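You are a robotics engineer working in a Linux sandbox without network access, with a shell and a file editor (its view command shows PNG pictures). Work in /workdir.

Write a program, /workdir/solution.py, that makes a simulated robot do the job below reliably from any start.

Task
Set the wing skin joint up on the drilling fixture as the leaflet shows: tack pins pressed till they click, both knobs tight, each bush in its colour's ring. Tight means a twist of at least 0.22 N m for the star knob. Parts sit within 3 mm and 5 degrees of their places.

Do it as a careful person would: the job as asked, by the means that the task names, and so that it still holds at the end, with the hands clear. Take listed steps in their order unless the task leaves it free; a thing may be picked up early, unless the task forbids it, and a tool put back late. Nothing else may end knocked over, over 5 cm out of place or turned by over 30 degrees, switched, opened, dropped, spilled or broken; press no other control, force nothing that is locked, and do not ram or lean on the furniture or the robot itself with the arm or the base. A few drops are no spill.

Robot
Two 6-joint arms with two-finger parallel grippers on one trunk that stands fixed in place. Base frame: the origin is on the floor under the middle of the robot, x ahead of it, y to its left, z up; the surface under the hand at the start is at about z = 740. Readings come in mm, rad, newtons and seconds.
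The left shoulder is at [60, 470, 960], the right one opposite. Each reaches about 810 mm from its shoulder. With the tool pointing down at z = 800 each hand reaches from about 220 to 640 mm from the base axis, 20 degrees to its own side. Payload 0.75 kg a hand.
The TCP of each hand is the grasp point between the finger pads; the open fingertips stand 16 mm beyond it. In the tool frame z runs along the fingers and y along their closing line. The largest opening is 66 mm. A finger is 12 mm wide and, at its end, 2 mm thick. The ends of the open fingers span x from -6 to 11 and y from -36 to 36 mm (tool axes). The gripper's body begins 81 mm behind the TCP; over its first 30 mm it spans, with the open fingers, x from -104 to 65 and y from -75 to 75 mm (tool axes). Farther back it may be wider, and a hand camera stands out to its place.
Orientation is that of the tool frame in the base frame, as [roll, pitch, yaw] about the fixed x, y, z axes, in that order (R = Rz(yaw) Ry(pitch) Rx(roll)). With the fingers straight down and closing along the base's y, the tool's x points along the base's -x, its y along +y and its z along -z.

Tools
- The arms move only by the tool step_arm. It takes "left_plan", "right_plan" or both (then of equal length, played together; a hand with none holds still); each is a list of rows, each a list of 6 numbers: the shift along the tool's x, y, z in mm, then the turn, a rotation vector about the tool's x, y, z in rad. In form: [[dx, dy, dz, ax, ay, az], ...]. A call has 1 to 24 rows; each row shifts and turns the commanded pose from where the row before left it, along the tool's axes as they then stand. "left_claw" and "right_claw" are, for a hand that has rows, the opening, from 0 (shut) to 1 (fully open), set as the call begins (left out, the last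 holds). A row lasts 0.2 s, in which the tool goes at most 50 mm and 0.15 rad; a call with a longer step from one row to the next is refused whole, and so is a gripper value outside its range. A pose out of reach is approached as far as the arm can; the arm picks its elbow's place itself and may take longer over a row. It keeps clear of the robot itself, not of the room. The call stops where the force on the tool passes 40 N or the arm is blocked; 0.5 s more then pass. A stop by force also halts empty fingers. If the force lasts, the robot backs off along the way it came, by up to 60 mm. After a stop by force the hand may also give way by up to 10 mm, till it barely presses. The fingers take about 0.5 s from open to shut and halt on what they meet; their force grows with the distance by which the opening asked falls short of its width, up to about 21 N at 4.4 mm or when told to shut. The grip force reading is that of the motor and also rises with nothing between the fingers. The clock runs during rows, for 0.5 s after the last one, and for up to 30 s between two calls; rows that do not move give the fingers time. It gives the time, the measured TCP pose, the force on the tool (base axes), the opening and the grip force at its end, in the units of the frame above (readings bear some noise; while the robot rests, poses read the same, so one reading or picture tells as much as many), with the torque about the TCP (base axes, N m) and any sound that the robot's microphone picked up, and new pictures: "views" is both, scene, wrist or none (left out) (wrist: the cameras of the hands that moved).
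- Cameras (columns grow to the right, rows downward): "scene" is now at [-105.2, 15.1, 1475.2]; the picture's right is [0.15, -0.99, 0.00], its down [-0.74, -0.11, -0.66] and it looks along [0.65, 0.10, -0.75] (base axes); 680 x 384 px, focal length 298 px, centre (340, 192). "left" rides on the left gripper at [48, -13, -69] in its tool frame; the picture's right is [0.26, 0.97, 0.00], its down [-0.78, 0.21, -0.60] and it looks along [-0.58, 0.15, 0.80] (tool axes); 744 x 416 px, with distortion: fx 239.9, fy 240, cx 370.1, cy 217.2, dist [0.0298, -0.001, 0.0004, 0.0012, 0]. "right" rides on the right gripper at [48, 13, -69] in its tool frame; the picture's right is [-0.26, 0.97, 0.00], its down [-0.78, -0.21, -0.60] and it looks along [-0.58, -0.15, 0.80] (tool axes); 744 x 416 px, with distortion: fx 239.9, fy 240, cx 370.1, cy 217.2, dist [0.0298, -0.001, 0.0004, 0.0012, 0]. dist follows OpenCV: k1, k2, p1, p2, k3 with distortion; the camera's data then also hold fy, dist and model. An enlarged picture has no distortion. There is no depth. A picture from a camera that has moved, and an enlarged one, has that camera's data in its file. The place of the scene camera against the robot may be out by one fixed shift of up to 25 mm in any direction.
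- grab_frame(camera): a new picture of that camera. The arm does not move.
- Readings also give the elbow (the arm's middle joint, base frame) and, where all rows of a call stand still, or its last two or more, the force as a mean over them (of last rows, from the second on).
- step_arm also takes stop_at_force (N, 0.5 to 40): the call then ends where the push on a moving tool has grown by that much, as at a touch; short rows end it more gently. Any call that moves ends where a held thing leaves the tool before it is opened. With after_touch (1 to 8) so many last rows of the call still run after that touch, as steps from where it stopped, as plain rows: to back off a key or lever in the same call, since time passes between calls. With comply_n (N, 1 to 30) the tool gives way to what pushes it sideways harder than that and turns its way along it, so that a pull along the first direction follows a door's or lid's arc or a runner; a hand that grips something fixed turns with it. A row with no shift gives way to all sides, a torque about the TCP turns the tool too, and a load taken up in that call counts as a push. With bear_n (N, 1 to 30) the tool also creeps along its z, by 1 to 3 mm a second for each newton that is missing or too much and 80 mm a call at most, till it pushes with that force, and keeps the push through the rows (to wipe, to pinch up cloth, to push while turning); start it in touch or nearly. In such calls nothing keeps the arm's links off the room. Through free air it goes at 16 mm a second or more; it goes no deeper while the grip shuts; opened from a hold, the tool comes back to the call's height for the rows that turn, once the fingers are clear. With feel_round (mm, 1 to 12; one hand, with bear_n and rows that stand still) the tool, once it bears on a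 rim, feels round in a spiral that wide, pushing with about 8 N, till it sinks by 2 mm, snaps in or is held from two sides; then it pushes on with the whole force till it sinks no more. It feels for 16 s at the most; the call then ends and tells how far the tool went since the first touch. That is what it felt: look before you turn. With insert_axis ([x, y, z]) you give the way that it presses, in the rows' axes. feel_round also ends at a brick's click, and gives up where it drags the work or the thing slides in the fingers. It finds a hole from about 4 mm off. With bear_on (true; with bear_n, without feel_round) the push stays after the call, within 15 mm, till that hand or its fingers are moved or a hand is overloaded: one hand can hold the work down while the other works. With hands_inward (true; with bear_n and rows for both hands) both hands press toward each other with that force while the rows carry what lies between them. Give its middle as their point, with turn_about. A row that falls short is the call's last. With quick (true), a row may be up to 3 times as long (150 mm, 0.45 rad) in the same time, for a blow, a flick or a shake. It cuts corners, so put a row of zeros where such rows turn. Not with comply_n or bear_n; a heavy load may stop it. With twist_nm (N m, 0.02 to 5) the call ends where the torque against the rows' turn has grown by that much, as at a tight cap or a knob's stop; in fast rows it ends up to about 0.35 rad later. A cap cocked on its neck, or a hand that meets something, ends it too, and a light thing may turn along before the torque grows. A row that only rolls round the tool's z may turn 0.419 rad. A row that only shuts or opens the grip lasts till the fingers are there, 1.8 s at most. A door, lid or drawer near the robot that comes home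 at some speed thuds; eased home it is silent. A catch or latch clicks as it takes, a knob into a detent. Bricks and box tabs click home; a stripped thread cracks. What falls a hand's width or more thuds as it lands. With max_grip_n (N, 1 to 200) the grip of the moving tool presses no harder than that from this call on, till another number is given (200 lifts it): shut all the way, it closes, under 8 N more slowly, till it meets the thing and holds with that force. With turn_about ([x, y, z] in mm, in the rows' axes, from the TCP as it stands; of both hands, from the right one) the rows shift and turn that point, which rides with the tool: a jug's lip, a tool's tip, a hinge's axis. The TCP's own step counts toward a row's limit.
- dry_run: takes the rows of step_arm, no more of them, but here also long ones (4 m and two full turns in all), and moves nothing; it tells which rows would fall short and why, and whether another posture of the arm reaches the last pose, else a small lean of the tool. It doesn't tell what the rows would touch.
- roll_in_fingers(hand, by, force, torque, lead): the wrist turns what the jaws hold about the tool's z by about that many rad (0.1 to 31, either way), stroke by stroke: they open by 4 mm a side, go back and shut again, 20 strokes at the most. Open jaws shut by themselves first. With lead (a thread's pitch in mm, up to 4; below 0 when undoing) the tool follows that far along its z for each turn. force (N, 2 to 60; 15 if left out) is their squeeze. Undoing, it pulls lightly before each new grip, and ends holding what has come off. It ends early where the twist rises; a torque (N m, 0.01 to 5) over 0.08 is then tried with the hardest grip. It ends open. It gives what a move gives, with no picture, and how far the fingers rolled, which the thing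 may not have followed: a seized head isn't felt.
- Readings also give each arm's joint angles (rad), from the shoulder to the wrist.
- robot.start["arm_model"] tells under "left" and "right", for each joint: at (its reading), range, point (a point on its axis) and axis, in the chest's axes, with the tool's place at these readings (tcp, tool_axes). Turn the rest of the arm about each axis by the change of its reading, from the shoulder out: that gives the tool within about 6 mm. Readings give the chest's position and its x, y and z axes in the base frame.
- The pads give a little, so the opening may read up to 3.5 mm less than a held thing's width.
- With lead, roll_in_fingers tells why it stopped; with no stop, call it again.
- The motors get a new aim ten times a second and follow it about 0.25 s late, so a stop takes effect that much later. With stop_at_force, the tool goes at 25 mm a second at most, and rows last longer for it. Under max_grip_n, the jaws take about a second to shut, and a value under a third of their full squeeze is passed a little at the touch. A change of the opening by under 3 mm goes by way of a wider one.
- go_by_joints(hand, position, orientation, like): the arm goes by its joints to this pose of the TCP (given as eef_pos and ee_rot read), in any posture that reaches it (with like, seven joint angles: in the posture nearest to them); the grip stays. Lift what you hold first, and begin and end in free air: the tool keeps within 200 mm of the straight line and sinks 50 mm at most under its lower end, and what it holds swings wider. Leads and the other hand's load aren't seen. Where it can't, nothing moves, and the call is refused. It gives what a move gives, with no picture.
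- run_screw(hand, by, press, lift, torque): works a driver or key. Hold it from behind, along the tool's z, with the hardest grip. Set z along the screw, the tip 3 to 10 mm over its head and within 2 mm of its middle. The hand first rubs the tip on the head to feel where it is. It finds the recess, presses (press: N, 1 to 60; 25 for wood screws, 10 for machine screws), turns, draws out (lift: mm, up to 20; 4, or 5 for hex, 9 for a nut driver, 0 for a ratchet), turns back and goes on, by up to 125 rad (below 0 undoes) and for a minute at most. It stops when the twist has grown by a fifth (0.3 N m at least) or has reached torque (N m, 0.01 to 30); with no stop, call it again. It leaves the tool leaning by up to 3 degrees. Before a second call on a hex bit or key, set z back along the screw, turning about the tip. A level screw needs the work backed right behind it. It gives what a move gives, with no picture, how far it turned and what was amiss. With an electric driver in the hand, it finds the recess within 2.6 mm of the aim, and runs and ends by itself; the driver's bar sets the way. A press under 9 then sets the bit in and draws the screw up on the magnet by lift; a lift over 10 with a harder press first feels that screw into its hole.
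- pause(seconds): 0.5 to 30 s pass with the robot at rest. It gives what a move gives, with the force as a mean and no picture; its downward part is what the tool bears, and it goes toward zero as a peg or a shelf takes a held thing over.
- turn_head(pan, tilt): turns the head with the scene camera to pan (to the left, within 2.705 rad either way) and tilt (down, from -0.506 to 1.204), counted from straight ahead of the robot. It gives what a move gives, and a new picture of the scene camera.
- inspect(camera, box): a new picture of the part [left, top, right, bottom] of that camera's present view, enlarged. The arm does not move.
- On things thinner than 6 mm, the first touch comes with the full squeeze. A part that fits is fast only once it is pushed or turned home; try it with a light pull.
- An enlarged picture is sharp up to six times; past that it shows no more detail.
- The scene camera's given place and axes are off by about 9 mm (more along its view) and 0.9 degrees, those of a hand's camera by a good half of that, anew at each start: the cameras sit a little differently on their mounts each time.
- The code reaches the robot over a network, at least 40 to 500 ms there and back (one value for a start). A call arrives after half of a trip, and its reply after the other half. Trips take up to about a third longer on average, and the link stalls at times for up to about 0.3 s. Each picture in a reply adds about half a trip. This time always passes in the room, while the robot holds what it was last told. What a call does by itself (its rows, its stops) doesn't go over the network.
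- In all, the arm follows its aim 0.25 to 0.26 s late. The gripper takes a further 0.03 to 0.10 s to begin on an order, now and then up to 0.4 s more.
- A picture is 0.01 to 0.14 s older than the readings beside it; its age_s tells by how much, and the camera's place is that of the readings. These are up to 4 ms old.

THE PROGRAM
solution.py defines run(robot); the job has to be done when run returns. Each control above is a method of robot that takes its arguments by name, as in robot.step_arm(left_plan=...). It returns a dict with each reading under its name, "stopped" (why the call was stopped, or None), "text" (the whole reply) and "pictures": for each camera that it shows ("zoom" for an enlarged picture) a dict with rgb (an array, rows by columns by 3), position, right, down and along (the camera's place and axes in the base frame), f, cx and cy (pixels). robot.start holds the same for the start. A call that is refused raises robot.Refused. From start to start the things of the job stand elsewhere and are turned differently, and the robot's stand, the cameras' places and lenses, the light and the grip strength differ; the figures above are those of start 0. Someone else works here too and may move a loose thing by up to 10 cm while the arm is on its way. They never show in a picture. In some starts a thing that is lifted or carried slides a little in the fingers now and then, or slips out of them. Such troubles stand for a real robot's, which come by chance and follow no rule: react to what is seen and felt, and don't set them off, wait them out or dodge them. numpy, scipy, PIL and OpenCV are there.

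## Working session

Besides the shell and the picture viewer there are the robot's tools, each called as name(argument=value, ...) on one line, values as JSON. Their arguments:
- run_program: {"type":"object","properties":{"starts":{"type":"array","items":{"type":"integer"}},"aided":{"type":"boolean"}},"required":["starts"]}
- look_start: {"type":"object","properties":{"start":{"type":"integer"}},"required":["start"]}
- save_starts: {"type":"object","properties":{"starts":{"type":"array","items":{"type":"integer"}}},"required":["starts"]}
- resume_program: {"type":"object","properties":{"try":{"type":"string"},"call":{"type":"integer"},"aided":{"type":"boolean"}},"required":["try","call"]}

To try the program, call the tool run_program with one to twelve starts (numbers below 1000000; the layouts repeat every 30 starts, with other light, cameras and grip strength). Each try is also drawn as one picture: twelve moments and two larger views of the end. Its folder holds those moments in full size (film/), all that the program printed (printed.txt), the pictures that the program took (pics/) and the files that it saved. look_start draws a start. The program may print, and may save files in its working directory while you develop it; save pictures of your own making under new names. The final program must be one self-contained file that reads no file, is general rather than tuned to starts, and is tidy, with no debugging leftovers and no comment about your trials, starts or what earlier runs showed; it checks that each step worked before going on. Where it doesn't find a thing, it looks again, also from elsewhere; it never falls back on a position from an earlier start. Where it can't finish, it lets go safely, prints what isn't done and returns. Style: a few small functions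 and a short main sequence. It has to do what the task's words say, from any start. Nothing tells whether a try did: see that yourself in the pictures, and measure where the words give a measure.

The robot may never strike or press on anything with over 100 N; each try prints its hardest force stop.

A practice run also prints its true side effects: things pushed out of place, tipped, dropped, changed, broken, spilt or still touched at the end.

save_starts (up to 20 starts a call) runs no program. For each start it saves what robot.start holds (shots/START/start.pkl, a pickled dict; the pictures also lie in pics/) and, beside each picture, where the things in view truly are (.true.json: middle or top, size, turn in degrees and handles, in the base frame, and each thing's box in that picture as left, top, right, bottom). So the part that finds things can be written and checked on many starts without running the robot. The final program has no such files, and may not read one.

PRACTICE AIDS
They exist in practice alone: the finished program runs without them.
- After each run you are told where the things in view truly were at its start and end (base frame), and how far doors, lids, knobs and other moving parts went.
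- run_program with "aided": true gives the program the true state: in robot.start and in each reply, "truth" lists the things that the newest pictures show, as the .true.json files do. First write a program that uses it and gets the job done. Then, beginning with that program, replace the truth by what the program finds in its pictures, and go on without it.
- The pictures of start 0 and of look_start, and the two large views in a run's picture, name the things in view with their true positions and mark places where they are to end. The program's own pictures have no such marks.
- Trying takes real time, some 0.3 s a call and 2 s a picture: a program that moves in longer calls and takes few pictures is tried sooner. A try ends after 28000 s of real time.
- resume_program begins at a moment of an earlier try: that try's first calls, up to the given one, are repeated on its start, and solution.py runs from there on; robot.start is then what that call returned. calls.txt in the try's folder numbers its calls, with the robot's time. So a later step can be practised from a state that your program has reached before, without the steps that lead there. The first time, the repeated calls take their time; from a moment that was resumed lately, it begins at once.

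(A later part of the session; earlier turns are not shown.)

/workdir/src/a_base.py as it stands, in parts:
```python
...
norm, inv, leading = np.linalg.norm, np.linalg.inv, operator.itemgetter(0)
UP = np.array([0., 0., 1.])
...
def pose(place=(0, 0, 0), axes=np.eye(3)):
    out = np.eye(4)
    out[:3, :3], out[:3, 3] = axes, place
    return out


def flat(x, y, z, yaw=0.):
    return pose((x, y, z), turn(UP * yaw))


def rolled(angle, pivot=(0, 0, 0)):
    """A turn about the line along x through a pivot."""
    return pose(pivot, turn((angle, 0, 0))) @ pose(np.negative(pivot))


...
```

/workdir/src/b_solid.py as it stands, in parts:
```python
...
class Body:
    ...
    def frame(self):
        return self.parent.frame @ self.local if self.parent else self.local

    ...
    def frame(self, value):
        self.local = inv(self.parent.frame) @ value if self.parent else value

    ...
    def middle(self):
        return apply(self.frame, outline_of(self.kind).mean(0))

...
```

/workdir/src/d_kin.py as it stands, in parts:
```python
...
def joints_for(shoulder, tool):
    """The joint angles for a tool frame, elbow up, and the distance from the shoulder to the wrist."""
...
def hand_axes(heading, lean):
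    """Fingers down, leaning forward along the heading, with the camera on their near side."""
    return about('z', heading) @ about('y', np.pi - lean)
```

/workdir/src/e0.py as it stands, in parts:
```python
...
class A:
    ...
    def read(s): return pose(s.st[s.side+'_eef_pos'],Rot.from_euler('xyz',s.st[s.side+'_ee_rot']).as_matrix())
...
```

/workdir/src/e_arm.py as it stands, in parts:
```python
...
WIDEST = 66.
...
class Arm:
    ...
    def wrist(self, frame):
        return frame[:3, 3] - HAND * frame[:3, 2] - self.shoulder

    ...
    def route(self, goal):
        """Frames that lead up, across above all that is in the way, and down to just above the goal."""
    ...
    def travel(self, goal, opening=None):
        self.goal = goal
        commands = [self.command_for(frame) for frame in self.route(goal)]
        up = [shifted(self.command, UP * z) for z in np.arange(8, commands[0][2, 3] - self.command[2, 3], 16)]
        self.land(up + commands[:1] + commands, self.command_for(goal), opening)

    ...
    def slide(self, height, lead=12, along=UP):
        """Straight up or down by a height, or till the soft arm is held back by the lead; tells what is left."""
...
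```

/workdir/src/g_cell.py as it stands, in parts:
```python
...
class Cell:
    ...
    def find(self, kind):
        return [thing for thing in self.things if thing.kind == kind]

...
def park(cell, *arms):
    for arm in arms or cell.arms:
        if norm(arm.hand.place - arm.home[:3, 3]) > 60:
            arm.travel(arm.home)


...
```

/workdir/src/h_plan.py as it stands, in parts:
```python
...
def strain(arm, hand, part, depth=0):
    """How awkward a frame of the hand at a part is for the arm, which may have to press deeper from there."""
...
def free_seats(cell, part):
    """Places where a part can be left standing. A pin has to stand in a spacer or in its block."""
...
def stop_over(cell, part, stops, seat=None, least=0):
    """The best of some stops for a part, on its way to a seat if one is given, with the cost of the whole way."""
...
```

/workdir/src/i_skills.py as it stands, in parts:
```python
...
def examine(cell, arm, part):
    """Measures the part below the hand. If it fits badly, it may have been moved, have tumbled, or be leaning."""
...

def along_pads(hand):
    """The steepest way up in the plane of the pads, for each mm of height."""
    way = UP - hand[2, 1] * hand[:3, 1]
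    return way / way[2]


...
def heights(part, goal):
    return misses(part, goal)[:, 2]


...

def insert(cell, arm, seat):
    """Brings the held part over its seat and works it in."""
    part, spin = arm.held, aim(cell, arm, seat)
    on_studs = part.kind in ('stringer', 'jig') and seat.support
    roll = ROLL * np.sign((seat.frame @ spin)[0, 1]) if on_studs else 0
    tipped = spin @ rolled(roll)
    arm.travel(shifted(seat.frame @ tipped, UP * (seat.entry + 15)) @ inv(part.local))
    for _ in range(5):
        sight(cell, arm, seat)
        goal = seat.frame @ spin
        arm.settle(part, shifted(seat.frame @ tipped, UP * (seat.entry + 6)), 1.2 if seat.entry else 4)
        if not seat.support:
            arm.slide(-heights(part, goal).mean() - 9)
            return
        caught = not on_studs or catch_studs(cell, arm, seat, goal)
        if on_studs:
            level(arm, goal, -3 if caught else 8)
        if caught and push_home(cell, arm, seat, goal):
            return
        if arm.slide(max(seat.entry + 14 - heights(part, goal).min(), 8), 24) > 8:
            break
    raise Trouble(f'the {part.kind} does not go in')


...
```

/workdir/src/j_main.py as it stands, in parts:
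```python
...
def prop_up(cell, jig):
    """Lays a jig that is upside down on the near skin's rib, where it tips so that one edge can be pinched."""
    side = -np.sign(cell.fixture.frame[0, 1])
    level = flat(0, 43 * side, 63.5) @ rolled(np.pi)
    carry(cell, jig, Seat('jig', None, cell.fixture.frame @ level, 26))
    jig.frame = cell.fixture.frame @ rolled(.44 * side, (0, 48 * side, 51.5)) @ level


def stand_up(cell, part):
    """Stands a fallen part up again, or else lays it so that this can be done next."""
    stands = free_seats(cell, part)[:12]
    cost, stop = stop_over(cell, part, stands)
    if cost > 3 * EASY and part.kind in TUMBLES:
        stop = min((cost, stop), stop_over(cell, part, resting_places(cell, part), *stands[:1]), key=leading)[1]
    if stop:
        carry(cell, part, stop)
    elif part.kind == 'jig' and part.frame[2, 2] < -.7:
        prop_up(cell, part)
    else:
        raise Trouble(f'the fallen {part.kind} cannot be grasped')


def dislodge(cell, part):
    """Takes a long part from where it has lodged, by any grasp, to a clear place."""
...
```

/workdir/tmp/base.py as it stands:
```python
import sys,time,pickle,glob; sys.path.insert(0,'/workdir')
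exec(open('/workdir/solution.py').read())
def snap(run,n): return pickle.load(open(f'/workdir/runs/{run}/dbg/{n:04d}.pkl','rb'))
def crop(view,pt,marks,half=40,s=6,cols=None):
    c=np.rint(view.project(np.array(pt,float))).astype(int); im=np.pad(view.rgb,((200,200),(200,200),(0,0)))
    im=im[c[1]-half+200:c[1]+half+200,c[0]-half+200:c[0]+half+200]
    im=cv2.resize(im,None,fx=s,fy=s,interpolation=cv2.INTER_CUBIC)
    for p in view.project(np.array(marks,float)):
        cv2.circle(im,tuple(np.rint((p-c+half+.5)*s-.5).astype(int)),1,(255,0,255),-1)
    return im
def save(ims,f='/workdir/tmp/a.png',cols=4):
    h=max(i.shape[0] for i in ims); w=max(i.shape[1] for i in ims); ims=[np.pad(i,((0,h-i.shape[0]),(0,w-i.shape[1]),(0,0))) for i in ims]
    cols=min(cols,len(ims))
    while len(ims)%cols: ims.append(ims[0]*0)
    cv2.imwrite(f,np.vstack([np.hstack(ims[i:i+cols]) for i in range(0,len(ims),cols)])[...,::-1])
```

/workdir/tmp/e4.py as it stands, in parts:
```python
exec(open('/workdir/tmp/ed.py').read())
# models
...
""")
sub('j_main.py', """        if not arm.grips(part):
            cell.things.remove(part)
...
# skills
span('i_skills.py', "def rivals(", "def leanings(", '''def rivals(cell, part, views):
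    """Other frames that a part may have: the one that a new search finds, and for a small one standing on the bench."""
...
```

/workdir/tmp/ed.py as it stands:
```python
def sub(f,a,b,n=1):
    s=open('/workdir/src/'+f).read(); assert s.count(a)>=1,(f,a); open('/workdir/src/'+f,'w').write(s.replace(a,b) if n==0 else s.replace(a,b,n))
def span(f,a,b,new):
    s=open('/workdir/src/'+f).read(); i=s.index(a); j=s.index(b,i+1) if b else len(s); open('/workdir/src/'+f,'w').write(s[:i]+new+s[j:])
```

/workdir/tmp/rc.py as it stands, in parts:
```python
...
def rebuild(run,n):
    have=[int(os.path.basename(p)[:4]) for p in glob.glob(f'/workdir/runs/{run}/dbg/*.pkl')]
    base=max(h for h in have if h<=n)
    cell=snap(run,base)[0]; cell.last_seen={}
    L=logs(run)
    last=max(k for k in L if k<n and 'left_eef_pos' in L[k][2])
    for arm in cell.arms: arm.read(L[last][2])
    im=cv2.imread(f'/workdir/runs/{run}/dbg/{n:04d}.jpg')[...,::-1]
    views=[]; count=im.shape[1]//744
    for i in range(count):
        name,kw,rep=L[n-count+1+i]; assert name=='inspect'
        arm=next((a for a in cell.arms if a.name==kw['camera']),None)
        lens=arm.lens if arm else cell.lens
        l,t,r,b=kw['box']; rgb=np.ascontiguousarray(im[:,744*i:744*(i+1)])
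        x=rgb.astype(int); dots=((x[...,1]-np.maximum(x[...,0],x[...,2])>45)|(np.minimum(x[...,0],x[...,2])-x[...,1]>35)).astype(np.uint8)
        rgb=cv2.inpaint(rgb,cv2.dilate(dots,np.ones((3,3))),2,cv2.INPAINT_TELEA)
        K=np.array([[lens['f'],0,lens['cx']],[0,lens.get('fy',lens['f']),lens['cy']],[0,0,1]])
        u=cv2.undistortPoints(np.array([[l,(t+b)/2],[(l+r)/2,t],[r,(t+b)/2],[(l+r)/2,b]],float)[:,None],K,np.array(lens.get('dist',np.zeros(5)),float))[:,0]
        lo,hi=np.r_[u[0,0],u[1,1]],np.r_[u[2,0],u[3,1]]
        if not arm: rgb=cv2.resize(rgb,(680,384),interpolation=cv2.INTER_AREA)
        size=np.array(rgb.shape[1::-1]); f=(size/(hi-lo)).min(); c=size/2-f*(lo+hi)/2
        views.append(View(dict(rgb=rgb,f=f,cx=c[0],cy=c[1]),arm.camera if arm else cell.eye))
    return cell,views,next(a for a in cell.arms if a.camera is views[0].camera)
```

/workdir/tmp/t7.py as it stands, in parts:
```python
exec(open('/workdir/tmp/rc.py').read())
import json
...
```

```bash
cd /workdir && cat src/g_cell.py; grep -h -A1 "sides" runs/04[57]_*/out.txt | cut -c1-120 | grep -v "^--" | paste - - | awk '{$1=$2=$3="";print}' | head -90
```

```text
# ---------------------------------------------------------------- looking

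class Cell:
    """The robot, and what is known of the things on the bench."""

    def __init__(self, robot):
        self.robot, self.things, self.placed, self.eye, self.heard = robot, [], [], Body('camera'), ''
        self.arms, self.last_seen = [Arm(self, 'left', 1), Arm(self, 'right', -1)], {}

    def call(self, control, **arguments):
        try:
            self.reply = getattr(self.robot, control)(**arguments)
        except self.robot.Refused as refusal:
            raise Trouble(f'{control} was refused: {refusal}') from None
        self.heard += str(self.reply.get('heard', ''))
        for arm in self.arms:
            arm.read(self.reply)
        return self.reply

    @property
    def fixture(self):
        return self.things[0]

    def find(self, kind):
        return [thing for thing in self.things if thing.kind == kind]

    def lose(self, thing):
        self.things.remove(thing)
        self.last_seen[thing.kind] = flat(*thing.middle[:2], TABLE + 40, yaw_of(thing.frame))

    def loose_parts(self, kind):
        return [thing for thing in self.find(kind) if thing not in self.placed]

    def scene(self):
        return self.things + [body for arm in self.arms for body in arm.fingers + [arm.hand] + arm.links]

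    def view(self, points, arm=None):
        """An enlarged picture that shows the points, from a hand's camera or else from the head's."""
        name, camera, lens = (arm.name, arm.camera, arm.lens) if arm else ('scene', self.eye, self.lens)
        seen = apply(inv(camera.frame), points)
        pixels = lens['f'] * seen[:, :2] / np.maximum(seen[:, 2:], 20) + (lens['cx'], lens['cy'])
        size = np.array(lens['rgb'].shape[1::-1])
        half = np.clip((np.ptp(pixels, axis=0) / size).max() / 2, 1 / 12, .45) * size
        middle = np.clip((pixels.min(0) + pixels.max(0)) / 2, half, size - half)
        box = np.r_[middle - half, middle + half].astype(int).tolist()
        return View(self.robot.inspect(camera=name, box=box)['pictures']['zoom'], camera)

    def bench_views(self):
        return [self.view([(x, y + side * 270, TABLE) for x in (215, 900) for side in SIDES]) for y in (480, 0, -480)]

    def look(self, arm, points, bodies, free=(), from_head=False):
        """Fits the hand's true frame, and those of the free bodies, to new pictures."""
        views = [self.view(points, arm)] + ([self.view(points)] if from_head else [])
        free = {arm.hand: arm.prior(), **dict(free), **({self.eye: loose(.3, .04)} if from_head else {})}
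        snapshot(self, views, bodies, free)  #dev
        fit = Fit(views, bodies, self.scene(), free)
        show(fit)  #dev
        return fit


def around(place, reach):
    return place + np.r_[np.eye(3), -np.eye(3)] * reach


def park(cell, *arms):
    for arm in arms or cell.arms:
        if norm(arm.hand.place - arm.home[:3, 3]) > 60:
            arm.travel(arm.home)


def candidates(cell, kind, views, relief, fallen):
    """Groups of frames that a missing thing may have, each group at one spot."""
    region = (cell.fixture.place[:2] if cell.things else (500, 0)) + np.array([-BENCH - 10, BENCH + (150, 10)])
    if kind == 'pin':
        yield from ([seat.frame] for seat in free_seats(cell, Body('pin')))
    if fallen and kind in TUMBLES:
        for place, eye in patches(kind, views, cell.scene(), region):
            yield [frame for tilt in [0] * (kind != 'pin') + TUMBLES[kind] for posture in postures(kind, tilt)
                   for frame in grounded(kind, shifted(posture, place), eye, relief)]
    elif kind != 'pin':
        for guess in guesses(kind, views, cell.scene(), region):
            raised = grounded(kind, guess, cell.eye.place, relief) if fallen and kind in GRIPS else []
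            frames = [guess] + [frame for frame in raised if frame[2, 3] > TABLE + 2]
            frames += [frame @ rolled(np.pi, heart(kind)) for frame in frames if fallen and kind == 'jig']
            yield [frame @ spin for frame in frames for spin in spins(1 + (kind == 'skin'))]
    if fallen and kind in LONG and kind in cell.last_seen:
        yield [near_last_seen(cell, kind, [view for view in views if view.camera is not cell.eye], relief)]


def near_last_seen(cell, kind, close_views, relief):
    """The likeliest frame of a long part that has fallen on other things, not far from where it was last seen."""
    last = cell.last_seen[kind]
    views = [cell.view(around(last[:3, 3], LONG[kind] + 90))] + close_views
    found = guesses(kind, views, cell.scene(), last[:2, 3] + np.outer(SIDES, (170, 170)))
    found = [shifted(guess, 45 * unit(cell.eye.place - guess[:3, 3])) for guess in found[:1]]
    return askew_frame(kind, found + [last], views, cell.scene(), relief)


def search_for(cell, kind, views, fallen):
    """The likeliest thing of a kind that is not yet known, and how like it the views are."""
    best, scene, relief = (0., None), cell.scene(), Relief(cell.things, cell=2.)
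    for frames in filter(None, candidates(cell, kind, views, relief, fallen)):
        bodies, sights = [Body(kind, frame) for frame in frames], views
        if len(bodies) > 4:
            spot = bodies[0].middle
            close = [view for view in views if view.camera is not cell.eye and view.shows(view.project(spot))]
            sights = close or [cell.view(around(spot, LONG.get(kind, 0) + 60))]
            bodies = sorted(bodies, key=lambda body: -coverage(body, sights, scene))[:12]
        for body in bodies:
            shift = 12 if kind == 'leaflet' else 1 if kind == 'pin' and body.upright else 4
            unusual = not body.upright or kind != 'pin' and body.place[2] > TABLE + 2
            score = likeness(body, sights, scene, resting(body, shift, 10 if kind in TUMBLES else 2.5)) - .08 * unusual
            if kind in LONG:
                score += np.clip(relief.clearance(body.outline(), 0) / 100, -.3 if body.upright else -.05, 0)
            if fallen: note(f'  maybe {score:.2f} {body.middle.round()} {body.frame[:3, 2].round(2)}')  #dev
            if all(norm(other.middle - body.middle) > 11 for other in cell.things if other.kind in TUMBLES):
                best = max(best, (score, body), key=leading)
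        if best[0] > (.75 if fallen and kind in LONG else .55):
            break
    return best


def find_missing(cell, views, kinds, fallen=False):
    """Adds to the known things what the views show of those that are missing."""
    for kind in kinds:
        while len(cell.find(kind)) < WANTED[kind]:
            score, body = search_for(cell, kind, views, fallen)
            note(f'find {kind} {score:.2f} {body and (body.middle.round(1), body.frame[:3, 2].round(2))}')  #dev
            if score < .3:
                break
            cell.things.append(body)


def look_from_above(cell, kind):
    """Looks through the hands' cameras for a thing that the head's does not show."""
    fixture = cell.fixture
    for arm in cell.arms[::-1]:
        for x, y in ((-40, 200), (60, 400)):
            spot = fixture.place + (x, y * arm.side, 0)
            arm.travel(pose(spot + (-60, 0, 280), hand_axes(-.3 * arm.side, 0)), WIDEST)
            fit = cell.look(arm, around(spot, 250), cell.things)
            arm.learn(fit)
            known = len(cell.things)
            find_missing(cell, fit.views, [kind], True)
            if len(cell.things) > known:
                return
        park(cell, arm)


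def find_fixture(cell):
    """Turns the head until the fixture shows; tells the views that show it."""
    for pan, tilt in ((0, .88), (.15, .8), (-.15, .95)):
        cell.lens = cell.call('turn_head', pan=pan, tilt=tilt)['pictures']['scene']
        cell.eye.frame = camera_frame(cell.lens)
        views = cell.bench_views()
        find_missing(cell, views, ['fixture'])
        if cell.things:
            return views
    raise Trouble('no fixture is to be seen')


def survey(cell):
    """Finds everything on the bench; the large things' known sizes correct the head camera's tilt and height."""
    views = find_fixture(cell)
    for rounds, kinds in ((2, list(WANTED)[:6]), (0, WANTED)):
        free = {cell.eye: loose((0, 0, 12), (.8, .8, 0)), **{thing: resting(thing, 10, 1) for thing in cell.things}}
        Fit(views, cell.things, cell.scene(), free, rounds)
        find_missing(cell, views, kinds)


def calibrate_camera(cell, arm):
    """Finds a hand camera's place on the hand from two sights of the fingers, against another background if need be."""
    arm.travel(arm.home, WIDEST)
    prior, good = loose((4.5, 4.5, 8), .5, arm.camera.frame[:3, :3]), 0
    for tries, opening in enumerate((WIDEST, 24) * 4):
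        arm.grip(opening)
        view = cell.view(around(arm.hand.place, 45), arm)
        view.smooth = np.maximum(view.smooth, 70)
        fit = Fit([view], arm.fingers, arm.fingers, {arm.camera: prior})
        for seed in range(1, 12):
            if fit.support() < .88:
                fit = fit.again(seed)
        show(fit)  #dev
        if fit.support() > .7:
            prior, good = np.linalg.cholesky(fit.spread(arm.camera)), good + 1
        else:
            fit.undo()
            arm.travel(shifted(arm.home, (20 + 15 * tries, (-70 - 20 * tries) * arm.side, 0)))
        if good == 2:
            return park(cell, arm)
    raise Trouble(f'the {arm.name} camera does not make the fingers out')


def calibrate_arm(cell, arm):
    """Learns an arm's errors from its sight of the fixture in several postures."""
    fixture, good = cell.fixture, 0
    for y, z, heading, lean in ((130, 130, .9, .3), (90, 110, 1.55, .5), (170, 110, .1, 0), (60, 110, .7, .75),
                                (60, 110, .7, .5), (150, 150, 1.2, .1), (120, 120, .5, .3)):
        hand = pose(fixture.place + (-50, y * arm.side, z), hand_axes(-heading * arm.side, lean))
        if arm.joints(hand)[4] < .25:
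            continue
        arm.travel(hand, WIDEST)
        fit = cell.look(arm, around(fixture.place, 200), cell.things[:6])
        for seed in range(1, 5):
            if fit.support() < .65:
                fit = fit.again(seed)
        if fit.support() > .55:
            arm.learn(fit)
            good += 1
        else:
            fit.undo()
            arm.doubt *= 1.5
        if good == 4:
            return
    raise Trouble(f'the {arm.name} camera does not make the fixture out')
   stopped: stopped in row 2 (left hand): it sank and bears again, or is held from two sides; the comm 190 436 326 text: the left tool went since the first touch: [-1.6, 0.6, -9.7]
   stopped: stopped in row 2 (right hand): it sank and bears again, or is held from two sides; the com 243 548 409 text: the right tool went since the first touch: [0.0, 1.0, -6.9]
   stopped: stopped in row 2 (right hand): it sank and bears again, or is held from two sides; the com 282 625 471 text: the right tool went since the first touch: [-1.0, -0.8, -5.4] / heard: snap
   stopped: stopped in row 2 (right hand): it sank and bears again, or is held from two sides; the com 310 682 520 text: the right tool went since the first touch: [-1.5, -1.7, -5.4] / heard: snap
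   stopped: stopped in row 2 (right hand): it sank and bears again, or is held from two sides; the com 338 745 567 text: the right tool went since the first touch: [-1.4, -0.8, -6.5] / heard: snap
   stopped: stopped in row 2 (right hand): it sank and bears again, or is held from two sides; the com 366 806 614 text: the right tool went since the first touch: [-1.2, -1.0, -5.0] / heard: snap
   sides 1667 -0 455 987 740 settle palm off 1.20 miss [ -1. 0.7 -10.9] [-2. 6. 0.]
   sides 0 0 479 1039 789 settle palm off 10.65 miss [-6.3 -8.6 0.5] [90. 37. 42.]
   sides -32 3 497 1090 837 ==== jig [ 461. -202. 809.] -> [358. 29. 740.] cost 44.1 ('right', np.float64(90.0), np.float64(28.0
   sides -1 -21 502 1104 846 settle palm off 6.70 miss [ 4.3 -5.2 -9.7] [2. 4. 0.]
   sides 1795 -0 526 1152 887 settle palm off 1.07 miss [-0.7 0.8 -9.5] [4. 7. 4.]
   sides 1715 -0 547 1197 918 settle palm off 1.30 miss [-0.5 1.2 -8.9] [ 2. -0. 6.]
   sides 1668 -1 579 1262 965 settle palm off 0.86 miss [ -0.6 -0.6 -10. ] [-0. 2. 3.]
   sides 1946 -1 591 1285 984 settle palm off 4.83 miss [ 4. 2.7 -8.5] [ 4. -5. 2.]
   sides 1538 -0 613 1340 1028 settle palm off 5.71 miss [-5.5 1.5 -6.8] [ 16. -14. 3.]
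   sides 1777 -1 637 1393 1068 settle palm off 0.88 miss [ 0.5 0.7 -8.5] [4. 6. 3.]
   sides 1547 0 659 1439 1099 settle palm off 0.87 miss [-0.4 0.8 -9.1] [2. 1. 3.]
   sides 0 -255 681 1491 1139 settle palm off 12.04 miss [11.9 1.9 -6.6] [ 2. -11. 4.]
   sides 1952 -0 702 1532 1171 settle palm off 0.35 miss [ -0.2 0.3 -10.1] [3. 9. 0.]
   stopped: stopped in row 2 (left hand): it sank and bears again, or is held from two sides; the comm 111 282 203 text: the left tool went since the first touch: [-1.0, 0.0, -13.5]
   stopped: stopped in row 2 (left hand): it sank and bears again, or is held from two sides; the comm 120 273 218 text: the left tool went since the first touch: [-1.1, 0.5, -9.5]
   sides [316. 153. 202. 227.] 154 388 486 settle palm off 0.98 miss [ -0.3 0.9 -11.6] [ 0. -8. 0.]
   sides [178. 104. 86. 116.] 174 428 545 maybe 0.77 [566. 172. 760.] [0.42 0.07 0.9 ]
   sides [351. 157. 157. 201.] 178 446 558 settle palm off 1.32 miss [ 0.7 -1.1 -8.4] [-16. -1. -1.]
   sides [291. 125. 173. 200.] 201 507 630 settle palm off 0.46 miss [ -0. 0.5 -12. ] [-2. 1. -2.]
   sides [176. 122. 91. 109.] 220 550 681 maybe 0.80 [564. 184. 759.] [0.42 0.03 0.91]
   sides [371. 155. 177. 225.] 224 568 694 settle palm off 0.41 miss [ 0.3 -0.3 -8.6] [-10. 2. 0.]
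   sides [293. 123. 169. 198.] 266 662 805 settle palm off 1.22 miss [ -0.5 1.1 -12.2] [-4. -1. 0.]
   sides [196. 114. 86. 111.] 287 705 859 maybe 0.78 [515. 162. 786.] [ 0.36 -0.19 0.91]
   sides [381. 151. 147. 225.] 291 724 871 settle palm off 6.57 miss [-5.5 -3.7 3.1] [16. -6. 22.]
   sides [397. 154. 149. 223.] 311 770 912 settle palm off 2.58 miss [ 2.1 -1.5 -1.8] [ -5. -16. 6.]
   sides [331. 161. 205. 230.] 364 887 1058 settle palm off 2.24 miss [ -1.1 -1.9 -11.3] [-5. 8. -3.]
   sides [191. 95. 97. 116.] 383 932 1118 maybe 0.77 [566. 147. 755.] [ 0.38 -0.07 0.92]
   sides [368. 191. 195. 239.] 387 950 1132 settle palm off 1.79 miss [-0.3 -1.8 -6.6] [-15. -1. -9.]
   sides [355. 285.] 50 138 170 settle palm off 0.34 miss [-0.3 -0.2 -7.2] [-12. -11. 2.]
   sides [253. 154. 183. 198.] 145 343 430 settle palm off 2.89 miss [ 2.9 0. -9.9] [-2. -6. -1.]
   sides [349. 150. 206. 234.] 168 402 498 settle palm off 2.25 miss [ 0.4 2.2 -9. ] [9. 7. 7.]
   sides [346. 131. 179. 214.] 192 459 556 settle palm off 3.01 miss [-1.8 2.4 0.4] [15. 19. 4.]
   sides [345. 145. 195. 234.] 213 505 610 settle palm off 1.62 miss [ 0. 1.6 -5.8] [4. 2. 5.]
   sides [341. 148. 203. 232.] 235 555 668 settle palm off 2.26 miss [ 0.3 2.2 -9.1] [ 8. 11. 3.]
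   sides [278. 158. 188. 215.] 266 623 742 settle palm off 1.48 miss [ 1.5 0.1 -7.6] [ 0. -10. 2.]
   sides [345. 144. 195. 230.] 291 686 808 settle palm off 0.72 miss [ 0.6 -0.4 -9. ] [4. 4. 5.]
   sides [293. 214.] 318 738 870 settle palm off 0.20 miss [ 0.2 -0.1 -12.2] [-6. -3. -4.]
   sides [403. 299.] 341 794 931 settle palm off 1.69 miss [-0.6 -1.6 -9.3] [ 3. -4. -3.]
   sides [402. 286.] 363 844 985 settle palm off 2.82 miss [-1.5 2.4 -5.8] [ 8. 18. 2.]
   sides [59. 75.] 381 881 1030 maybe 0.24 [462. -55. 782.] [-0.76 0. -0.65]
   sides [102. 41.] 385 894 1048 maybe 0.63 [471. -43. 783.] [-0.55 -0.02 -0.84]
   sides [76. 10.] 393 912 1073 maybe 0.51 [463. -43. 793.] [-0.54 -0.01 -0.84]
   sides [76. 13.] 397 912 1087 maybe 0.45 [464. -43. 794.] [-0.5 0. -0.87]
   sides [78. 10.] 401 912 1101 maybe 0.53 [463. -43. 793.] [-0.54 -0.01 -0.84]
   sides [75. 2.] 405 912 1114 maybe 0.45 [465. -44. 793.] [-0.5 -0. -0.87]
   sides [78. 14.] 409 912 1128 maybe 0.52 [463. -43. 793.] [-0.54 -0.01 -0.84]
   sides [177. 19.] 413 952 1145 rival now 0.71 [463. -42. 794.] [-0.54 -0.02 -0.84]
   sides [181. 19.] 413 952 1146 settle palm off 1.90 miss [ 1.8 -0.6 -1.1] [21. 38. 14.]
   sides [95. 17.] 428 988 1189 maybe 0.57 [462. -43. 793.] [-0.55 0. -0.84]
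   sides [310. 161. 189. 222.] 99 262 326 settle palm off 0.83 miss [ -0. 0.8 -11. ] [-1. -9. -2.]
   sides [245. 108. 139. 161.] 120 304 384 settle palm off 4.56 miss [ 4.5 0.4 -9.7] [ 9. -13. 3.]
   sides [151. 67. 88. 101.] 140 354 455 maybe 0.75 [531. 117. 767.] [ 0.07 -0.05 1. ]
   sides [287. 114. 175. 208.] 144 372 474 settle palm off 4.78 miss [-4.1 -2.5 -2.1] [ 6. 14. 9.]
   sides [165. 88. 87. 104.] 164 417 533 maybe 0.70 [619. 103. 755.] [ 0.41 -0.01 0.91]
   sides [164. 75. 74. 89.] 168 435 547 settle palm off 11.28 miss [10.8 3.2 -9.3] [-23. -1. -25.]
   sides [129. 131. 153. 96.] 193 499 628 rival now 0.40 [415. 465. 744.] [0. 0. 1.]
   sides [227. 98. 128. 149.] 206 542 670 settle palm off 4.13 miss [ 3.6 2.1 -9.8] [ 6. -15. 9.]
   sides [154. 64. 67. 83.] 226 589 727 maybe 0.73 [610. 159. 761.] [0.42 0.06 0.91]
   sides [299. 134. 143. 175.] 230 607 739 settle palm off 3.94 miss [ 3.8 1. -9.2] [-29. -7. -10.]
   sides [282. 122. 169. 202.] 285 714 864 settle palm off 1.27 miss [ -0.7 1.1 -11.2] [-3. -4. -0.]
   sides [354. 166. 220. 242.] 306 759 915 settle palm off 2.59 miss [ 2.5 -0.8 -7.8] [ 3. 1. -5.]
   sides [102. 90. 131. 73.] 327 804 975 maybe 0.80 [511. 142. 777.] [ 0.18 -0.25 0.95]
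   sides [269. 122. 168. 188.] 331 826 993 settle palm off 3.03 miss [-3. 0.1 -4.6] [-5. 10. -2.]
   sides [331. 173. 211. 248.] 374 923 1106 settle palm off 4.97 miss [ 4.8 -1.2 -9.6] [ -2. -17. 5.]
   sides [196. 81. 72. 116.] 394 970 1166 maybe 0.79 [572. 101. 789.] [ 0.34 -0.19 0.92]
   sides [362. 120. 138. 205.] 398 989 1180 settle palm off 1.84 miss [ 1.4 -1.2 -5.3] [-2. 0. 7.]
   sides [383. 172. 208. 240.] 81 194 243 settle palm off 4.93 miss [ 4.9 -0.3 -3.6] [ -6. -27. -2.]
   stopped: stopped in row 2 (left hand): it sank and bears again, or is held from two sides; the comm 99 237 300 text: the left tool went since the first touch: [-0.7, 0.3, -9.1]
   sides [290. 132. 190. 210.] 112 256 332 settle palm off 0.27 miss [ 0.1 0.2 -8.4] [ 1. 6. -5.]
   sides [404. 303.] 136 298 393 settle palm off 0.28 miss [ -0.1 -0.3 -10. ] [ 0. -5. 3.]
   sides [142. 179.] 155 334 444 maybe 0.86 [369. 20. 751.] [-0.23 -0. 0.97]
   sides [380. 289.] 159 350 460 settle palm off 3.85 miss [ 3.7 0.9 -9.2] [ 4. 21. 2.]
   sides [413. 316.] 178 384 502 settle palm off 0.29 miss [-0. 0.3 -7.5] [ 4. -10. -10.]
   sides [143. 144.] 197 420 549 maybe 0.80 [295. 17. 761.] [-0.64 -0.08 0.77]
   sides [279. 186.] 201 436 570 rival now 0.99 [297. 18. 758.] [ 0.56 0.06 -0.82]
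   sides [278. 186.] 201 436 570 ==== stringer [295. 18. 761.] -> [316. 14. 740.] cost 62.7 ('left', np.float64(118.0), np.float64(19
   sides [365. 254.] 205 450 583 settle palm off 6.55 miss [-5.7 -3.1 -7.2] [-13. -45. -12.]
   sides [406. 314.] 225 489 630 settle palm off 1.14 miss [-0.5 -1. -8.4] [ 0. -10. 0.]
   sides [415. 313.] 247 536 681 settle palm off 1.62 miss [ 0.5 -1.5 -10.5] [-2. -4. -1.]
   sides [152. 100.] 266 574 725 maybe 0.77 [450. 27. 788.] [0.43 0. 0.9 ]
   sides [506. 215.] 270 590 736 settle palm off 3.64 miss [-2.3 -2.8 -8.7] [-15. -14. -7.]
   sides [385. 295.] 290 628 779 settle palm off 0.41 miss [-0.2 -0.4 -9.2] [-1. 0. -2.]
   sides [452. 320.] 311 672 829 settle palm off 1.50 miss [ 0.2 -1.5 -8.9] [-5. 7. -7.]
   sides [105. 18.] 329 708 874 maybe 0.68 [448. 36. 792.] [-0.53 -0. -0.85]
```

```bash
cd /workdir && ps aux --sort=-%cpu | head -5 | cut -c1-160; mkdir -p old/v9 && cp src/*.py old/v9/ && cat > tmp/e.py <<'EOF'
exec(open('/workdir/tmp/ed.py').read())
sub('i_skills.py', """def insert(cell, arm, seat):
""", """def touch_down(arm, goal):
    \"\"\"Lowers the held part onto the bench. The arm is stiffer near its shoulder, so it is led less far there.\"\"\"
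    lead = np.clip(norm(arm.wrist(arm.hand.frame)[:2]) / 40, 6.5, 12)
    with contextlib.suppress(Trouble):
        arm.slide(-heights(arm.held, goal).mean() - 9, lead)


def insert(cell, arm, seat):
""")
sub('i_skills.py', """        if not seat.support:
            arm.slide(-heights(part, goal).mean() - 9)
            return
        caught""", """        if not seat.support:
            return touch_down(arm, goal)
        caught""")
sub('i_skills.py', """def along_pads(hand):
""", """def look_closer(cell, part):
    \"\"\"Brings the nearer hand over a part to measure it.\"\"\"
    arm = min(cell.arms, key=lambda arm: norm(arm.shoulder - part.middle))
    x, y, _ = part.middle - arm.shoulder
    park(cell, cell.arms[arm.side > 0])
    arm.travel(pose(part.middle + UP * 60, hand_axes(np.arctan2(y, x), .4)) @ pose(-UP * 60), WIDEST)
    examine(cell, arm, part)


def along_pads(hand):
""")
sub('j_main.py', """def stand_up(cell, part):
""", """def stand_up(cell, part, seen_closely=False):
""")
sub('j_main.py', """        prop_up(cell, part)
    else:
""", """        prop_up(cell, part)
    elif not seen_closely:
        look_closer(cell, part)
        stand_up(cell, part, True)
    else:
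""")
EOF
python tmp/e.py && cat build.py && cat src/z_dev.py | sed -n 1,124p
```

```text
USER       PID %CPU %MEM    VSZ   RSS TTY      STAT START   TIME COMMAND
root         1  1.4  0.3  65520 13236 ?        S<Ll 12:23   1:04 /process_api --firecracker-init --addr 0.0.0.0:2024 --max-ws-buffer-size 32768 --block-local-co
root       446  0.2  0.0      0     0 ?        I    12:23   0:13 [kdamond.0]
root      5397  0.1  0.0      0     0 ?        I    13:35   0:00 [kworker/0:1-events]
import sys,json,re
parts='a_base b_solid b_parts c_fit d_kin f_survey e_arm g_cell h_plan i_skills j_main'.split()
src='\n\n\n'.join(open(f'/workdir/src/{p}.py').read().strip('\n') for p in parts)+'\n'
if sys.argv[1:]==['final']:
    src=''.join(l for l in src.splitlines(True) if not l.rstrip().endswith('#dev'))
else:
    src+=open('/workdir/src/z_dev.py').read()
    json.dump(dict((a.split('=')[0],int(a.split('=')[1]) if a.split('=')[1].isdigit() else a.split('=')[1]) for a in sys.argv[1:]),open('/workdir/dev.json','w'))
open('/workdir/solution.py','w').write(src)


# ---- development aids
import pickle as _pk, time as _tm, sys as _sys, types as _ty, os as _os, json as _js
np.set_printoptions(precision=3, suppress=True, linewidth=200)
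_m = _sys.modules['sol'] = _ty.ModuleType('sol')
for _n, _c in list(globals().items()):
    if isinstance(_c, type) and _c.__module__ == Body.__module__ and _n != 'Body':
        setattr(_m, _n, _c)
_m.Body = Body
for _c in list(vars(_m).values()):
    if isinstance(_c, type): _c.__module__ = 'sol'
Cell.__getstate__ = lambda self: {k: v for k, v in self.__dict__.items() if k not in ('robot', 'reply')}
View.__getstate__ = lambda self: {k: v for k, v in self.__dict__.items() if k not in ('smooth', 'masks')}
def _set(self, d):
    self.__dict__.update(d); self.smooth = cv2.GaussianBlur(self.rgb.astype(np.float32), (0, 0), .8)
View.__setstate__ = _set
DEV = dict(n=0, t=0, t0=_tm.time(), on=False, cfg={})
class Logged:
    def __init__(self, robot):
        self.r = robot; self.Refused = robot.Refused; self.start = self.last = robot.start; self.f = open('log.pkl', 'wb')
    def __getattr__(self, name):
        def call(**kw):
            DEV['n'] += 1
            if _tm.time() - DEV['t0'] > 60 * DEV['cfg'].get('minutes', 999): raise Trouble('dev time is up')
            rep = getattr(self.r, name)(**kw)
            DEV['t'] = rep.get('time_s', DEV['t'])
            _pk.dump((name, kw, {k: v for k, v in rep.items() if k != 'pictures'}, DEV['n']), self.f); self.f.flush()
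            if rep.get('stopped'): note(f'   stopped: {rep["stopped"][:110]}')
            if name == 'go_by_joints': note(f'   anchor {np.round(np.subtract(rep[kw["hand"] + "_eef_pos"], self.last[kw["hand"] + "_eef_pos"]), 1)} F {self.last[kw["hand"] + "_ft_force"]} -> {rep[kw["hand"] + "_ft_force"]}')
            if 'left_eef_pos' in rep: self.last = rep
            extra = [l for l in rep['text'].split('\n') if not l.startswith(('left_', 'right_', 'time_s', 'chest', 'head pan', 'stopped', 'stops so far')) and 'joints allow' not in l]
            if extra and name not in ('inspect', 'turn_head'): note(f'   text: {" / ".join(extra)[:300]}')
            return rep
        return call
def note(text):
    if DEV['on']: DEV['out'].write(f'{DEV["n"]:4d} {DEV["t"]:6.0f} {_tm.time() - DEV["t0"]:5.0f} {text}\n')
    else: print(text)
def dev_start(robot):
    DEV['out'] = open('out.txt', 'w', buffering=1); DEV['on'] = True; _os.makedirs('dbg', exist_ok=True)
    DEV['cfg'] = _js.load(open('/workdir/dev.json'))
    start = _os.getcwd().split('start')[-1]
    DEV['cfg'].update({k.split('@')[0]: v for k, v in DEV['cfg'].items() if k.endswith('@' + start)})
    return Logged(robot)
def overlay(fit, k=0, s=1):
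    e = fit.edges[k]; im = cv2.resize(e.view.rgb, None, fx=s, fy=s, interpolation=cv2.INTER_CUBIC)
    for p, ok in zip(e.pixels, fit.found[sum(len(d.pixels) for d in fit.edges[:k]):]):
        cv2.circle(im, tuple(np.rint(((p + .5) * s - .5) * 8).astype(int)), 8, (0, 255, 0) if ok else (255, 0, 255), -1, cv2.LINE_AA, 3)
    return im
def show(fit):
    note('look ' + ' '.join(f'{str(b.kind)[:8]} {fit.support(b):.2f}/{fit.found[fit.owner == b].sum()}' for b in fit.bodies if (fit.owner == b).any()) + f' |x| {norm(fit.x):.1f}')
    if DEV['on']:
        ims = [cv2.resize(overlay(fit, k), (744, 417)) for k in range(len(fit.views))]
        cv2.imwrite(f'dbg/{DEV["n"]:04d}.jpg', np.hstack(ims)[..., ::-1], [1, 92])
def snapshot(cell, *more):
    if DEV['on']: _pk.dump((cell, *more), open(f'dbg/{DEV["n"]:04d}.pkl', 'wb'))
def dev_go(cell, todo):
    _pk.dump(cell, open(f'state{DEV["n"]:04d}_{len(todo)}.pkl', 'wb'))
def dev_look(cell, arm, seat):
    part = arm.held
    fit = cell.look(arm, focus(part, part.frame), [part, cell.things[0]] + cell.placed, {part: in_hand(arm, 2, 5)}, from_head=True)
    g = min((gap(part.frame, seat.frame @ s) for s in spins(72)), key=lambda g: norm(g[3:]))
    note(f'   devlook miss {g[:3].round(1)} {(g[3:] * 1e3).round()} in hand {gap(fit.first[part], part.local).round(3)}'); fit.undo()

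def report(arm, goal, tag):
    part = arm.held; h = LONG.get(part.kind, 0); pts = np.array([(-h, 0, 0), (h, 0, 0)])
    e = apply(inv(goal) @ part.frame, pts) - pts
    r = turn_of((inv(goal) @ part.frame)[:3, :3])
    note(f'@ {tag} s {e[0, 0]:.1f} l {e[:, 1].round(1)} z {e[:, 2].round(1)} roll {r[0]:.2f} {r[1]:.2f} F {(arm.force @ goal[:3, :3]).round(1)}')

_run, _insert, _persist = run, insert, persist
def insert(cell, arm, seat):
    drops = DEV.setdefault('drops', [d.split(':') for d in DEV['cfg'].get('drop', '').split(',')])
    drop = next((d for d in drops if d[0] == arm.held.kind), None)
    if drop and seat.support is cell.things[0]:
        drops.remove(drop); over = int(drop[1]); part = arm.held; rnd = np.random.default_rng(DEV['n'] + DEV['cfg'].get('seed', 0))
        if part.kind in LONG:
            goal = shifted(seat.frame @ aim(cell, arm, seat), UP * (seat.entry + 15)) @ inv(part.local)
            frames = arm.route(goal); far = [norm((f @ part.local)[:2, 3] - seat.frame[:2, 3]) for f in frames]
            want = rnd.uniform(25, min(125, far[0] * .75))
            arm.travel(frames[int(np.argmin(np.abs(np.array(far) - want)))])
            arm.grip(66); arm.grip(0); arm.goal = arm.home
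            raise Trouble(f'dev drop {part.kind} at {part.place.round()}')
        spot = seat.frame[:3, 3] + np.r_[rnd.uniform(-1, 1, 2) * 35, 0] if over else part.place * (1, 1, 0) + np.r_[rnd.uniform(-1, 1, 2) * 25, TABLE]
        hand = arm.hand.frame if not over else seat.frame @ aim(cell, arm, seat) @ inv(part.local)
        hand = hand @ pose(axes=turn((rnd.uniform(-.15, .15), rnd.uniform(-.25, .05), 0)))
        arm.travel(shifted(hand, spot + UP * (over + 60) - (hand @ part.local)[:3, 3]))
        arm.grip(66); arm.grip(0); arm.goal = arm.home
        raise Trouble(f'dev drop {part.kind} at {part.place.round()}')
    _insert(cell, arm, seat)
def persist(cell, step, *arguments):
    if step is tighten and arguments[0] not in cell.things: return
    try:
        if step is fill and arguments[0].kind in LONG and arguments[0].kind in DEV['cfg'].get('drop', ''):
            before = len(DEV.get('drops', [0] * 99))
            try: return _persist(cell, step, *arguments)
            except Trouble:
                if before - len(DEV.get('drops', [0] * 99)) < 2: raise
        return _persist(cell, step, *arguments)
    except Trouble as trouble:
        if 'drop' not in DEV['cfg'] or step not in (fill, tighten) or arguments[-1].kind in LONG: raise
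        note('!! GAVE UP'); print('gave up', arguments[-1].kind, trouble)
        return Body(arguments[-1].kind, arguments[-1].frame)
def run(robot):
    cfg = _js.load(open('/workdir/dev.json'))
    if 'snap' in cfg:
        robot = dev_start(robot); cell = _pk.load(open('/workdir/runs/' + cfg['snap'], 'rb'))[0]; cell.robot = robot
        DEV['n'] = int(cfg['snap'][-8:-4])
        for arm in cell.arms: note(f'replay off {np.subtract(robot.start[arm.name + "_eef_pos"], arm.reading[:3, 3]).round(1)}'); arm.read(robot.start)
        return exec(open('/workdir/' + cfg['script']).read(), {**globals(), 'cell': cell, 'robot': robot})
    if 'state' not in cfg: return _run(robot)
    robot = dev_start(robot); cell = _pk.load(open('/workdir/runs/' + cfg['state'], 'rb')); cell.robot = robot
    DEV['n'] = cfg.get('call', int(cfg['state'].split('state')[1][:4]))
    todo = list(leaflet_order(cell))[-int(cfg['state'].split('_')[-1][:-4]):][:cfg.get('count', 99)]
    try:
        if 'call' in cfg:
            for arm in cell.arms: arm.read(robot.start); arm.anchor()
            clear_hands(cell); review(cell)
        for seat in todo:
            dev_go(cell, todo[todo.index(seat):])
            cell.placed.append(persist(cell, fill, seat))
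            if seat.kind == 'knob' and not cfg.get('loose'): persist(cell, tighten, cell.placed[-1], seat)
    except Trouble as trouble: print('Not done', trouble)
    clear_hands(cell)
```

```bash
cd /workdir && python build.py && cat > tmp/t8.py <<'EOF'
exec(open('/workdir/tmp/rc.py').read())
run='047_start75'
have=sorted(int(os.path.basename(p)[:4]) for p in glob.glob(f'/workdir/runs/{run}/dbg/*.pkl'))
cell=snap(run,have[-1])[0]
part=cell.find('stringer')[0]
for tilt in (.55,.7,.85):
    part.frame=flat(386,45,756,np.pi/2)@rolled(-tilt)
    print(part.frame[:3,2].round(2), part.middle.round())
    t=time.time(); cost,stop=stop_over(cell,part,free_seats(cell,part)[:12]); print(cost, stop and stop.frame[:3,3], time.time()-t)
for place in ((386,45,756),(620,100,750),(280,400,750),(640,-20,750),(300,-600,750),(290,0,750)):
    part.frame=flat(*place,np.pi/2)
    arm = min(cell.arms, key=lambda arm: norm(arm.shoulder - part.middle))
    x, y, _ = part.middle - arm.shoulder
    hand=pose(part.middle + UP * 60, hand_axes(np.arctan2(y, x), .4)) @ pose(-UP * 60)
    print(place,arm.name,hand[:3,3].round(),joints_for(arm.shoulder,hand),strain(arm,hand,part),len(arm.route(hand)))
EOF
OMP_NUM_THREADS=1 python tmp/t8.py
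```

```text
[-0.52  0.    0.85] [384.  45. 759.]
12.567100110058567 [316.422  13.866 740.   ] 0.2736485004425049
[-0.64  0.    0.76] [384.  45. 759.]
19.762758048064697 [316.422  13.866 740.   ] 0.24790000915527344
[-0.75  0.    0.66] [383.  45. 758.]
28.94477876898382 [316.422  13.866 740.   ] 0.2692899703979492
(386, 45, 756) left [372.  64. 875.] (array([-0.916,  0.415,  1.685,  0.   ,  0.641, -0.   ]), np.float64(445.60640704850664)) 0.19748496232514784 16
(620, 100, 750) left [601. 113. 869.] (array([-0.584,  0.909,  0.81 ,  0.   ,  1.023, -0.   ]), np.float64(577.5708743272565)) inf 16
(280, 400, 750) left [258. 407. 869.] (array([-0.308, -0.516,  2.805, -0.   ,  0.453,  0.   ]), np.float64(159.58419753181823)) 0.5245433154337436 16
(640, -20, 750) right [622. -34. 869.] (array([ 0.66 ,  1.229,  0.196, -0.   ,  1.317, -0.   ]), np.float64(639.7360639277227)) inf 23
(300, -600, 750) right [ 279. -589.  869.] (array([-0.496, -0.336,  2.681, -0.   ,  0.396,  0.   ]), np.float64(195.33157640509086)) 0.660782676054729 15
(290, 0, 750) left [280.  21. 869.] (array([-1.116,  0.391,  1.749, -0.   ,  0.602,  0.   ]), np.float64(432.2216692579843)) 0.22928454837418624 16
```

```bash
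cd /workdir && cat > tmp/e.py <<'EOF'
exec(open('/workdir/tmp/ed.py').read())
sub('i_skills.py', """    arm.travel(pose(part.middle + UP * 60, hand_axes(np.arctan2(y, x), .4)) @ pose(-UP * 60), WIDEST)
""", """    axes = hand_axes(np.arctan2(y, x), np.hypot(x, y) / 1100)
    arm.travel(pose(part.middle + UP * 60, axes) @ pose(-UP * 60), WIDEST)
""")
EOF
python tmp/e.py && sed -i 's/hand_axes(np.arctan2(y, x), .4))/hand_axes(np.arctan2(y, x), np.hypot(x,y)\/1100))/' tmp/t8.py && python build.py && OMP_NUM_THREADS=1 python tmp/t8.py | tail -6 && python build.py final && awk 'length>120' solution.py | wc -l; grep -n "dev\|note(\|show(\|report(\|snapshot(\|open(" solution.py | head; wc -l solution.py; python - <<'EOF'
import ast,builtins,symtable
src=open('/workdir/solution.py').read()
g={}; exec(compile(src,'s','exec'),g)
def walk(t):
    for s in t.get_symbols():
        if s.is_global() and s.is_referenced() and s.get_name() not in g and not hasattr(builtins,s.get_name()): print('undefined',t.get_name(),s.get_name())
        if t.get_type()=='function' and s.is_local() and not s.is_referenced() and not s.is_parameter() and s.get_name()!='_' and not any(s.get_name() in [x.get_name() for x in c.get_symbols()] for c in t.get_children()): print('unused',t.get_name(),s.get_name())
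    for c in t.get_children(): walk(c)
walk(symtable.symtable(src,'s','exec'))
import re
for n in g:
    if not n.startswith('__') and len(re.findall(r'\b'+n+r'\b',src))<2: print('unused global',n)
EOF
sed -n 1,82p solution.py
```

```text
(386, 45, 756) left [369.  67. 873.] (array([-0.916,  0.376,  1.789, -0.   ,  0.49 ,  0.   ]), np.float64(423.60180759877755)) 0.3305573152034034 16
(620, 100, 750) left [591. 119. 863.] (array([-0.584,  0.736,  1.231,  0.   ,  0.565,  0.   ]), np.float64(526.580344479523)) 0.22094524750770017 16
(280, 400, 750) left [268. 404. 872.] (array([-0.308, -0.368,  2.641, -0.   ,  0.66 ,  0.   ]), np.float64(207.00997487694355)) 0.217008449449762 16
(640, -20, 750) right [611. -43. 861.] (array([ 0.66 ,  0.963,  0.824, -0.   ,  0.687,  0.   ]), np.float64(576.2340326103741)) 5.178515248215858 23
(300, -600, 750) right [ 287. -593.  872.] (array([-0.496, -0.243,  2.544,  0.   ,  0.593, -0.   ]), np.float64(234.25715027010676)) 0.2794672327681711 13
(290, 0, 750) left [278.  25. 867.] (array([-1.116,  0.358,  1.837, -0.   ,  0.47 ,  0.   ]), np.float64(413.06679848004035)) 0.36781282494380063 16
0
452:    """A prior: twists of one standard deviation, as columns. Tilts are in degrees, about a pivot off the origin."""
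2096 solution.py
undefined top colour
undefined top x
undefined top y
undefined top z
undefined top side
unused edges out
unused knob_model corners
unused masks least
unused __init__ index
unused __init__ reach
unused jacobian tool
unused colour_map mask
unused guesses seen
unused right_way_up others
unused route relief
unused route points
unused land back
unused slide way
unused slide start
unused shake levers
unused shake start
unused bench_views y
unused candidates place
unused candidates eye
unused seat_site half
unused free_spots clear
unused free_spots x
unused free_spots y
unused free_spots z
unused free_spots yaws
unused free_seats others
unused resting_places lying
unused leanings centre
unused level way
unused draw_out way
unused set_aside clear
unused global run
"""Sets the wing skin joint up on the drilling fixture.

Every part has a solid model whose edges are fitted to the pictures. The fits tell where the
parts lie, how they sit in the fingers and where the hands truly are. Units: mm, rad, N.
"""
import contextlib
import functools
import itertools
import operator

import cv2
import numpy as np
from scipy.ndimage import gaussian_filter1d, maximum_filter1d
from scipy.spatial import ConvexHull
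from scipy.spatial.transform import Rotation

cv2.setNumThreads(1)
norm, inv, leading = np.linalg.norm, np.linalg.inv, operator.itemgetter(0)
UP = np.array([0., 0., 1.])
TABLE = 740.
BENCH = np.array([230., 630.])


class Trouble(Exception):
    """A step did not work."""


# ---------------------------------------------------------------- poses

def turn(vector):
    return cv2.Rodrigues(np.array(vector, float))[0]


def turn_of(matrix):
    return Rotation.from_matrix(matrix).as_rotvec()


def pose(place=(0, 0, 0), axes=np.eye(3)):
    out = np.eye(4)
    out[:3, :3], out[:3, 3] = axes, place
    return out


def flat(x, y, z, yaw=0.):
    return pose((x, y, z), turn(UP * yaw))


def rolled(angle, pivot=(0, 0, 0)):
    """A turn about the line along x through a pivot."""
    return pose(pivot, turn((angle, 0, 0))) @ pose(np.negative(pivot))


def spins(count):
    return [flat(0, 0, 0, 2 * np.pi * k / count) for k in range(count)]


def apply(frame, points):
    return np.asarray(points) @ frame[:3, :3].T + frame[:3, 3]


def shifted(frame, by):
    return pose(frame[:3, 3] + by, frame[:3, :3])


def nudged(frame, twist):
    """The frame shifted and turned about its own origin, along the base's axes."""
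    return pose(frame[:3, 3] + twist[:3], turn(twist[3:]) @ frame[:3, :3])


def gap(start, end):
    """The twist that nudges one frame onto another."""
    return np.r_[end[:3, 3] - start[:3, 3], turn_of(end[:3, :3] @ start[:3, :3].T)]


def yaw_of(frame):
    return np.arctan2(frame[1, 0], frame[0, 0])


def unit(vectors):
    return vectors / (norm(vectors, axis=-1, keepdims=True) + 1e-12)
```

```bash
cd /workdir && mkdir -p old/v10 && cp src/*.py old/v10/ && cp solution.py old/v10/final_candidate.py && md5sum solution.py
```

```text
ebdc7d61f2a0ac85c7d02654cd5c59a4  solution.py
```

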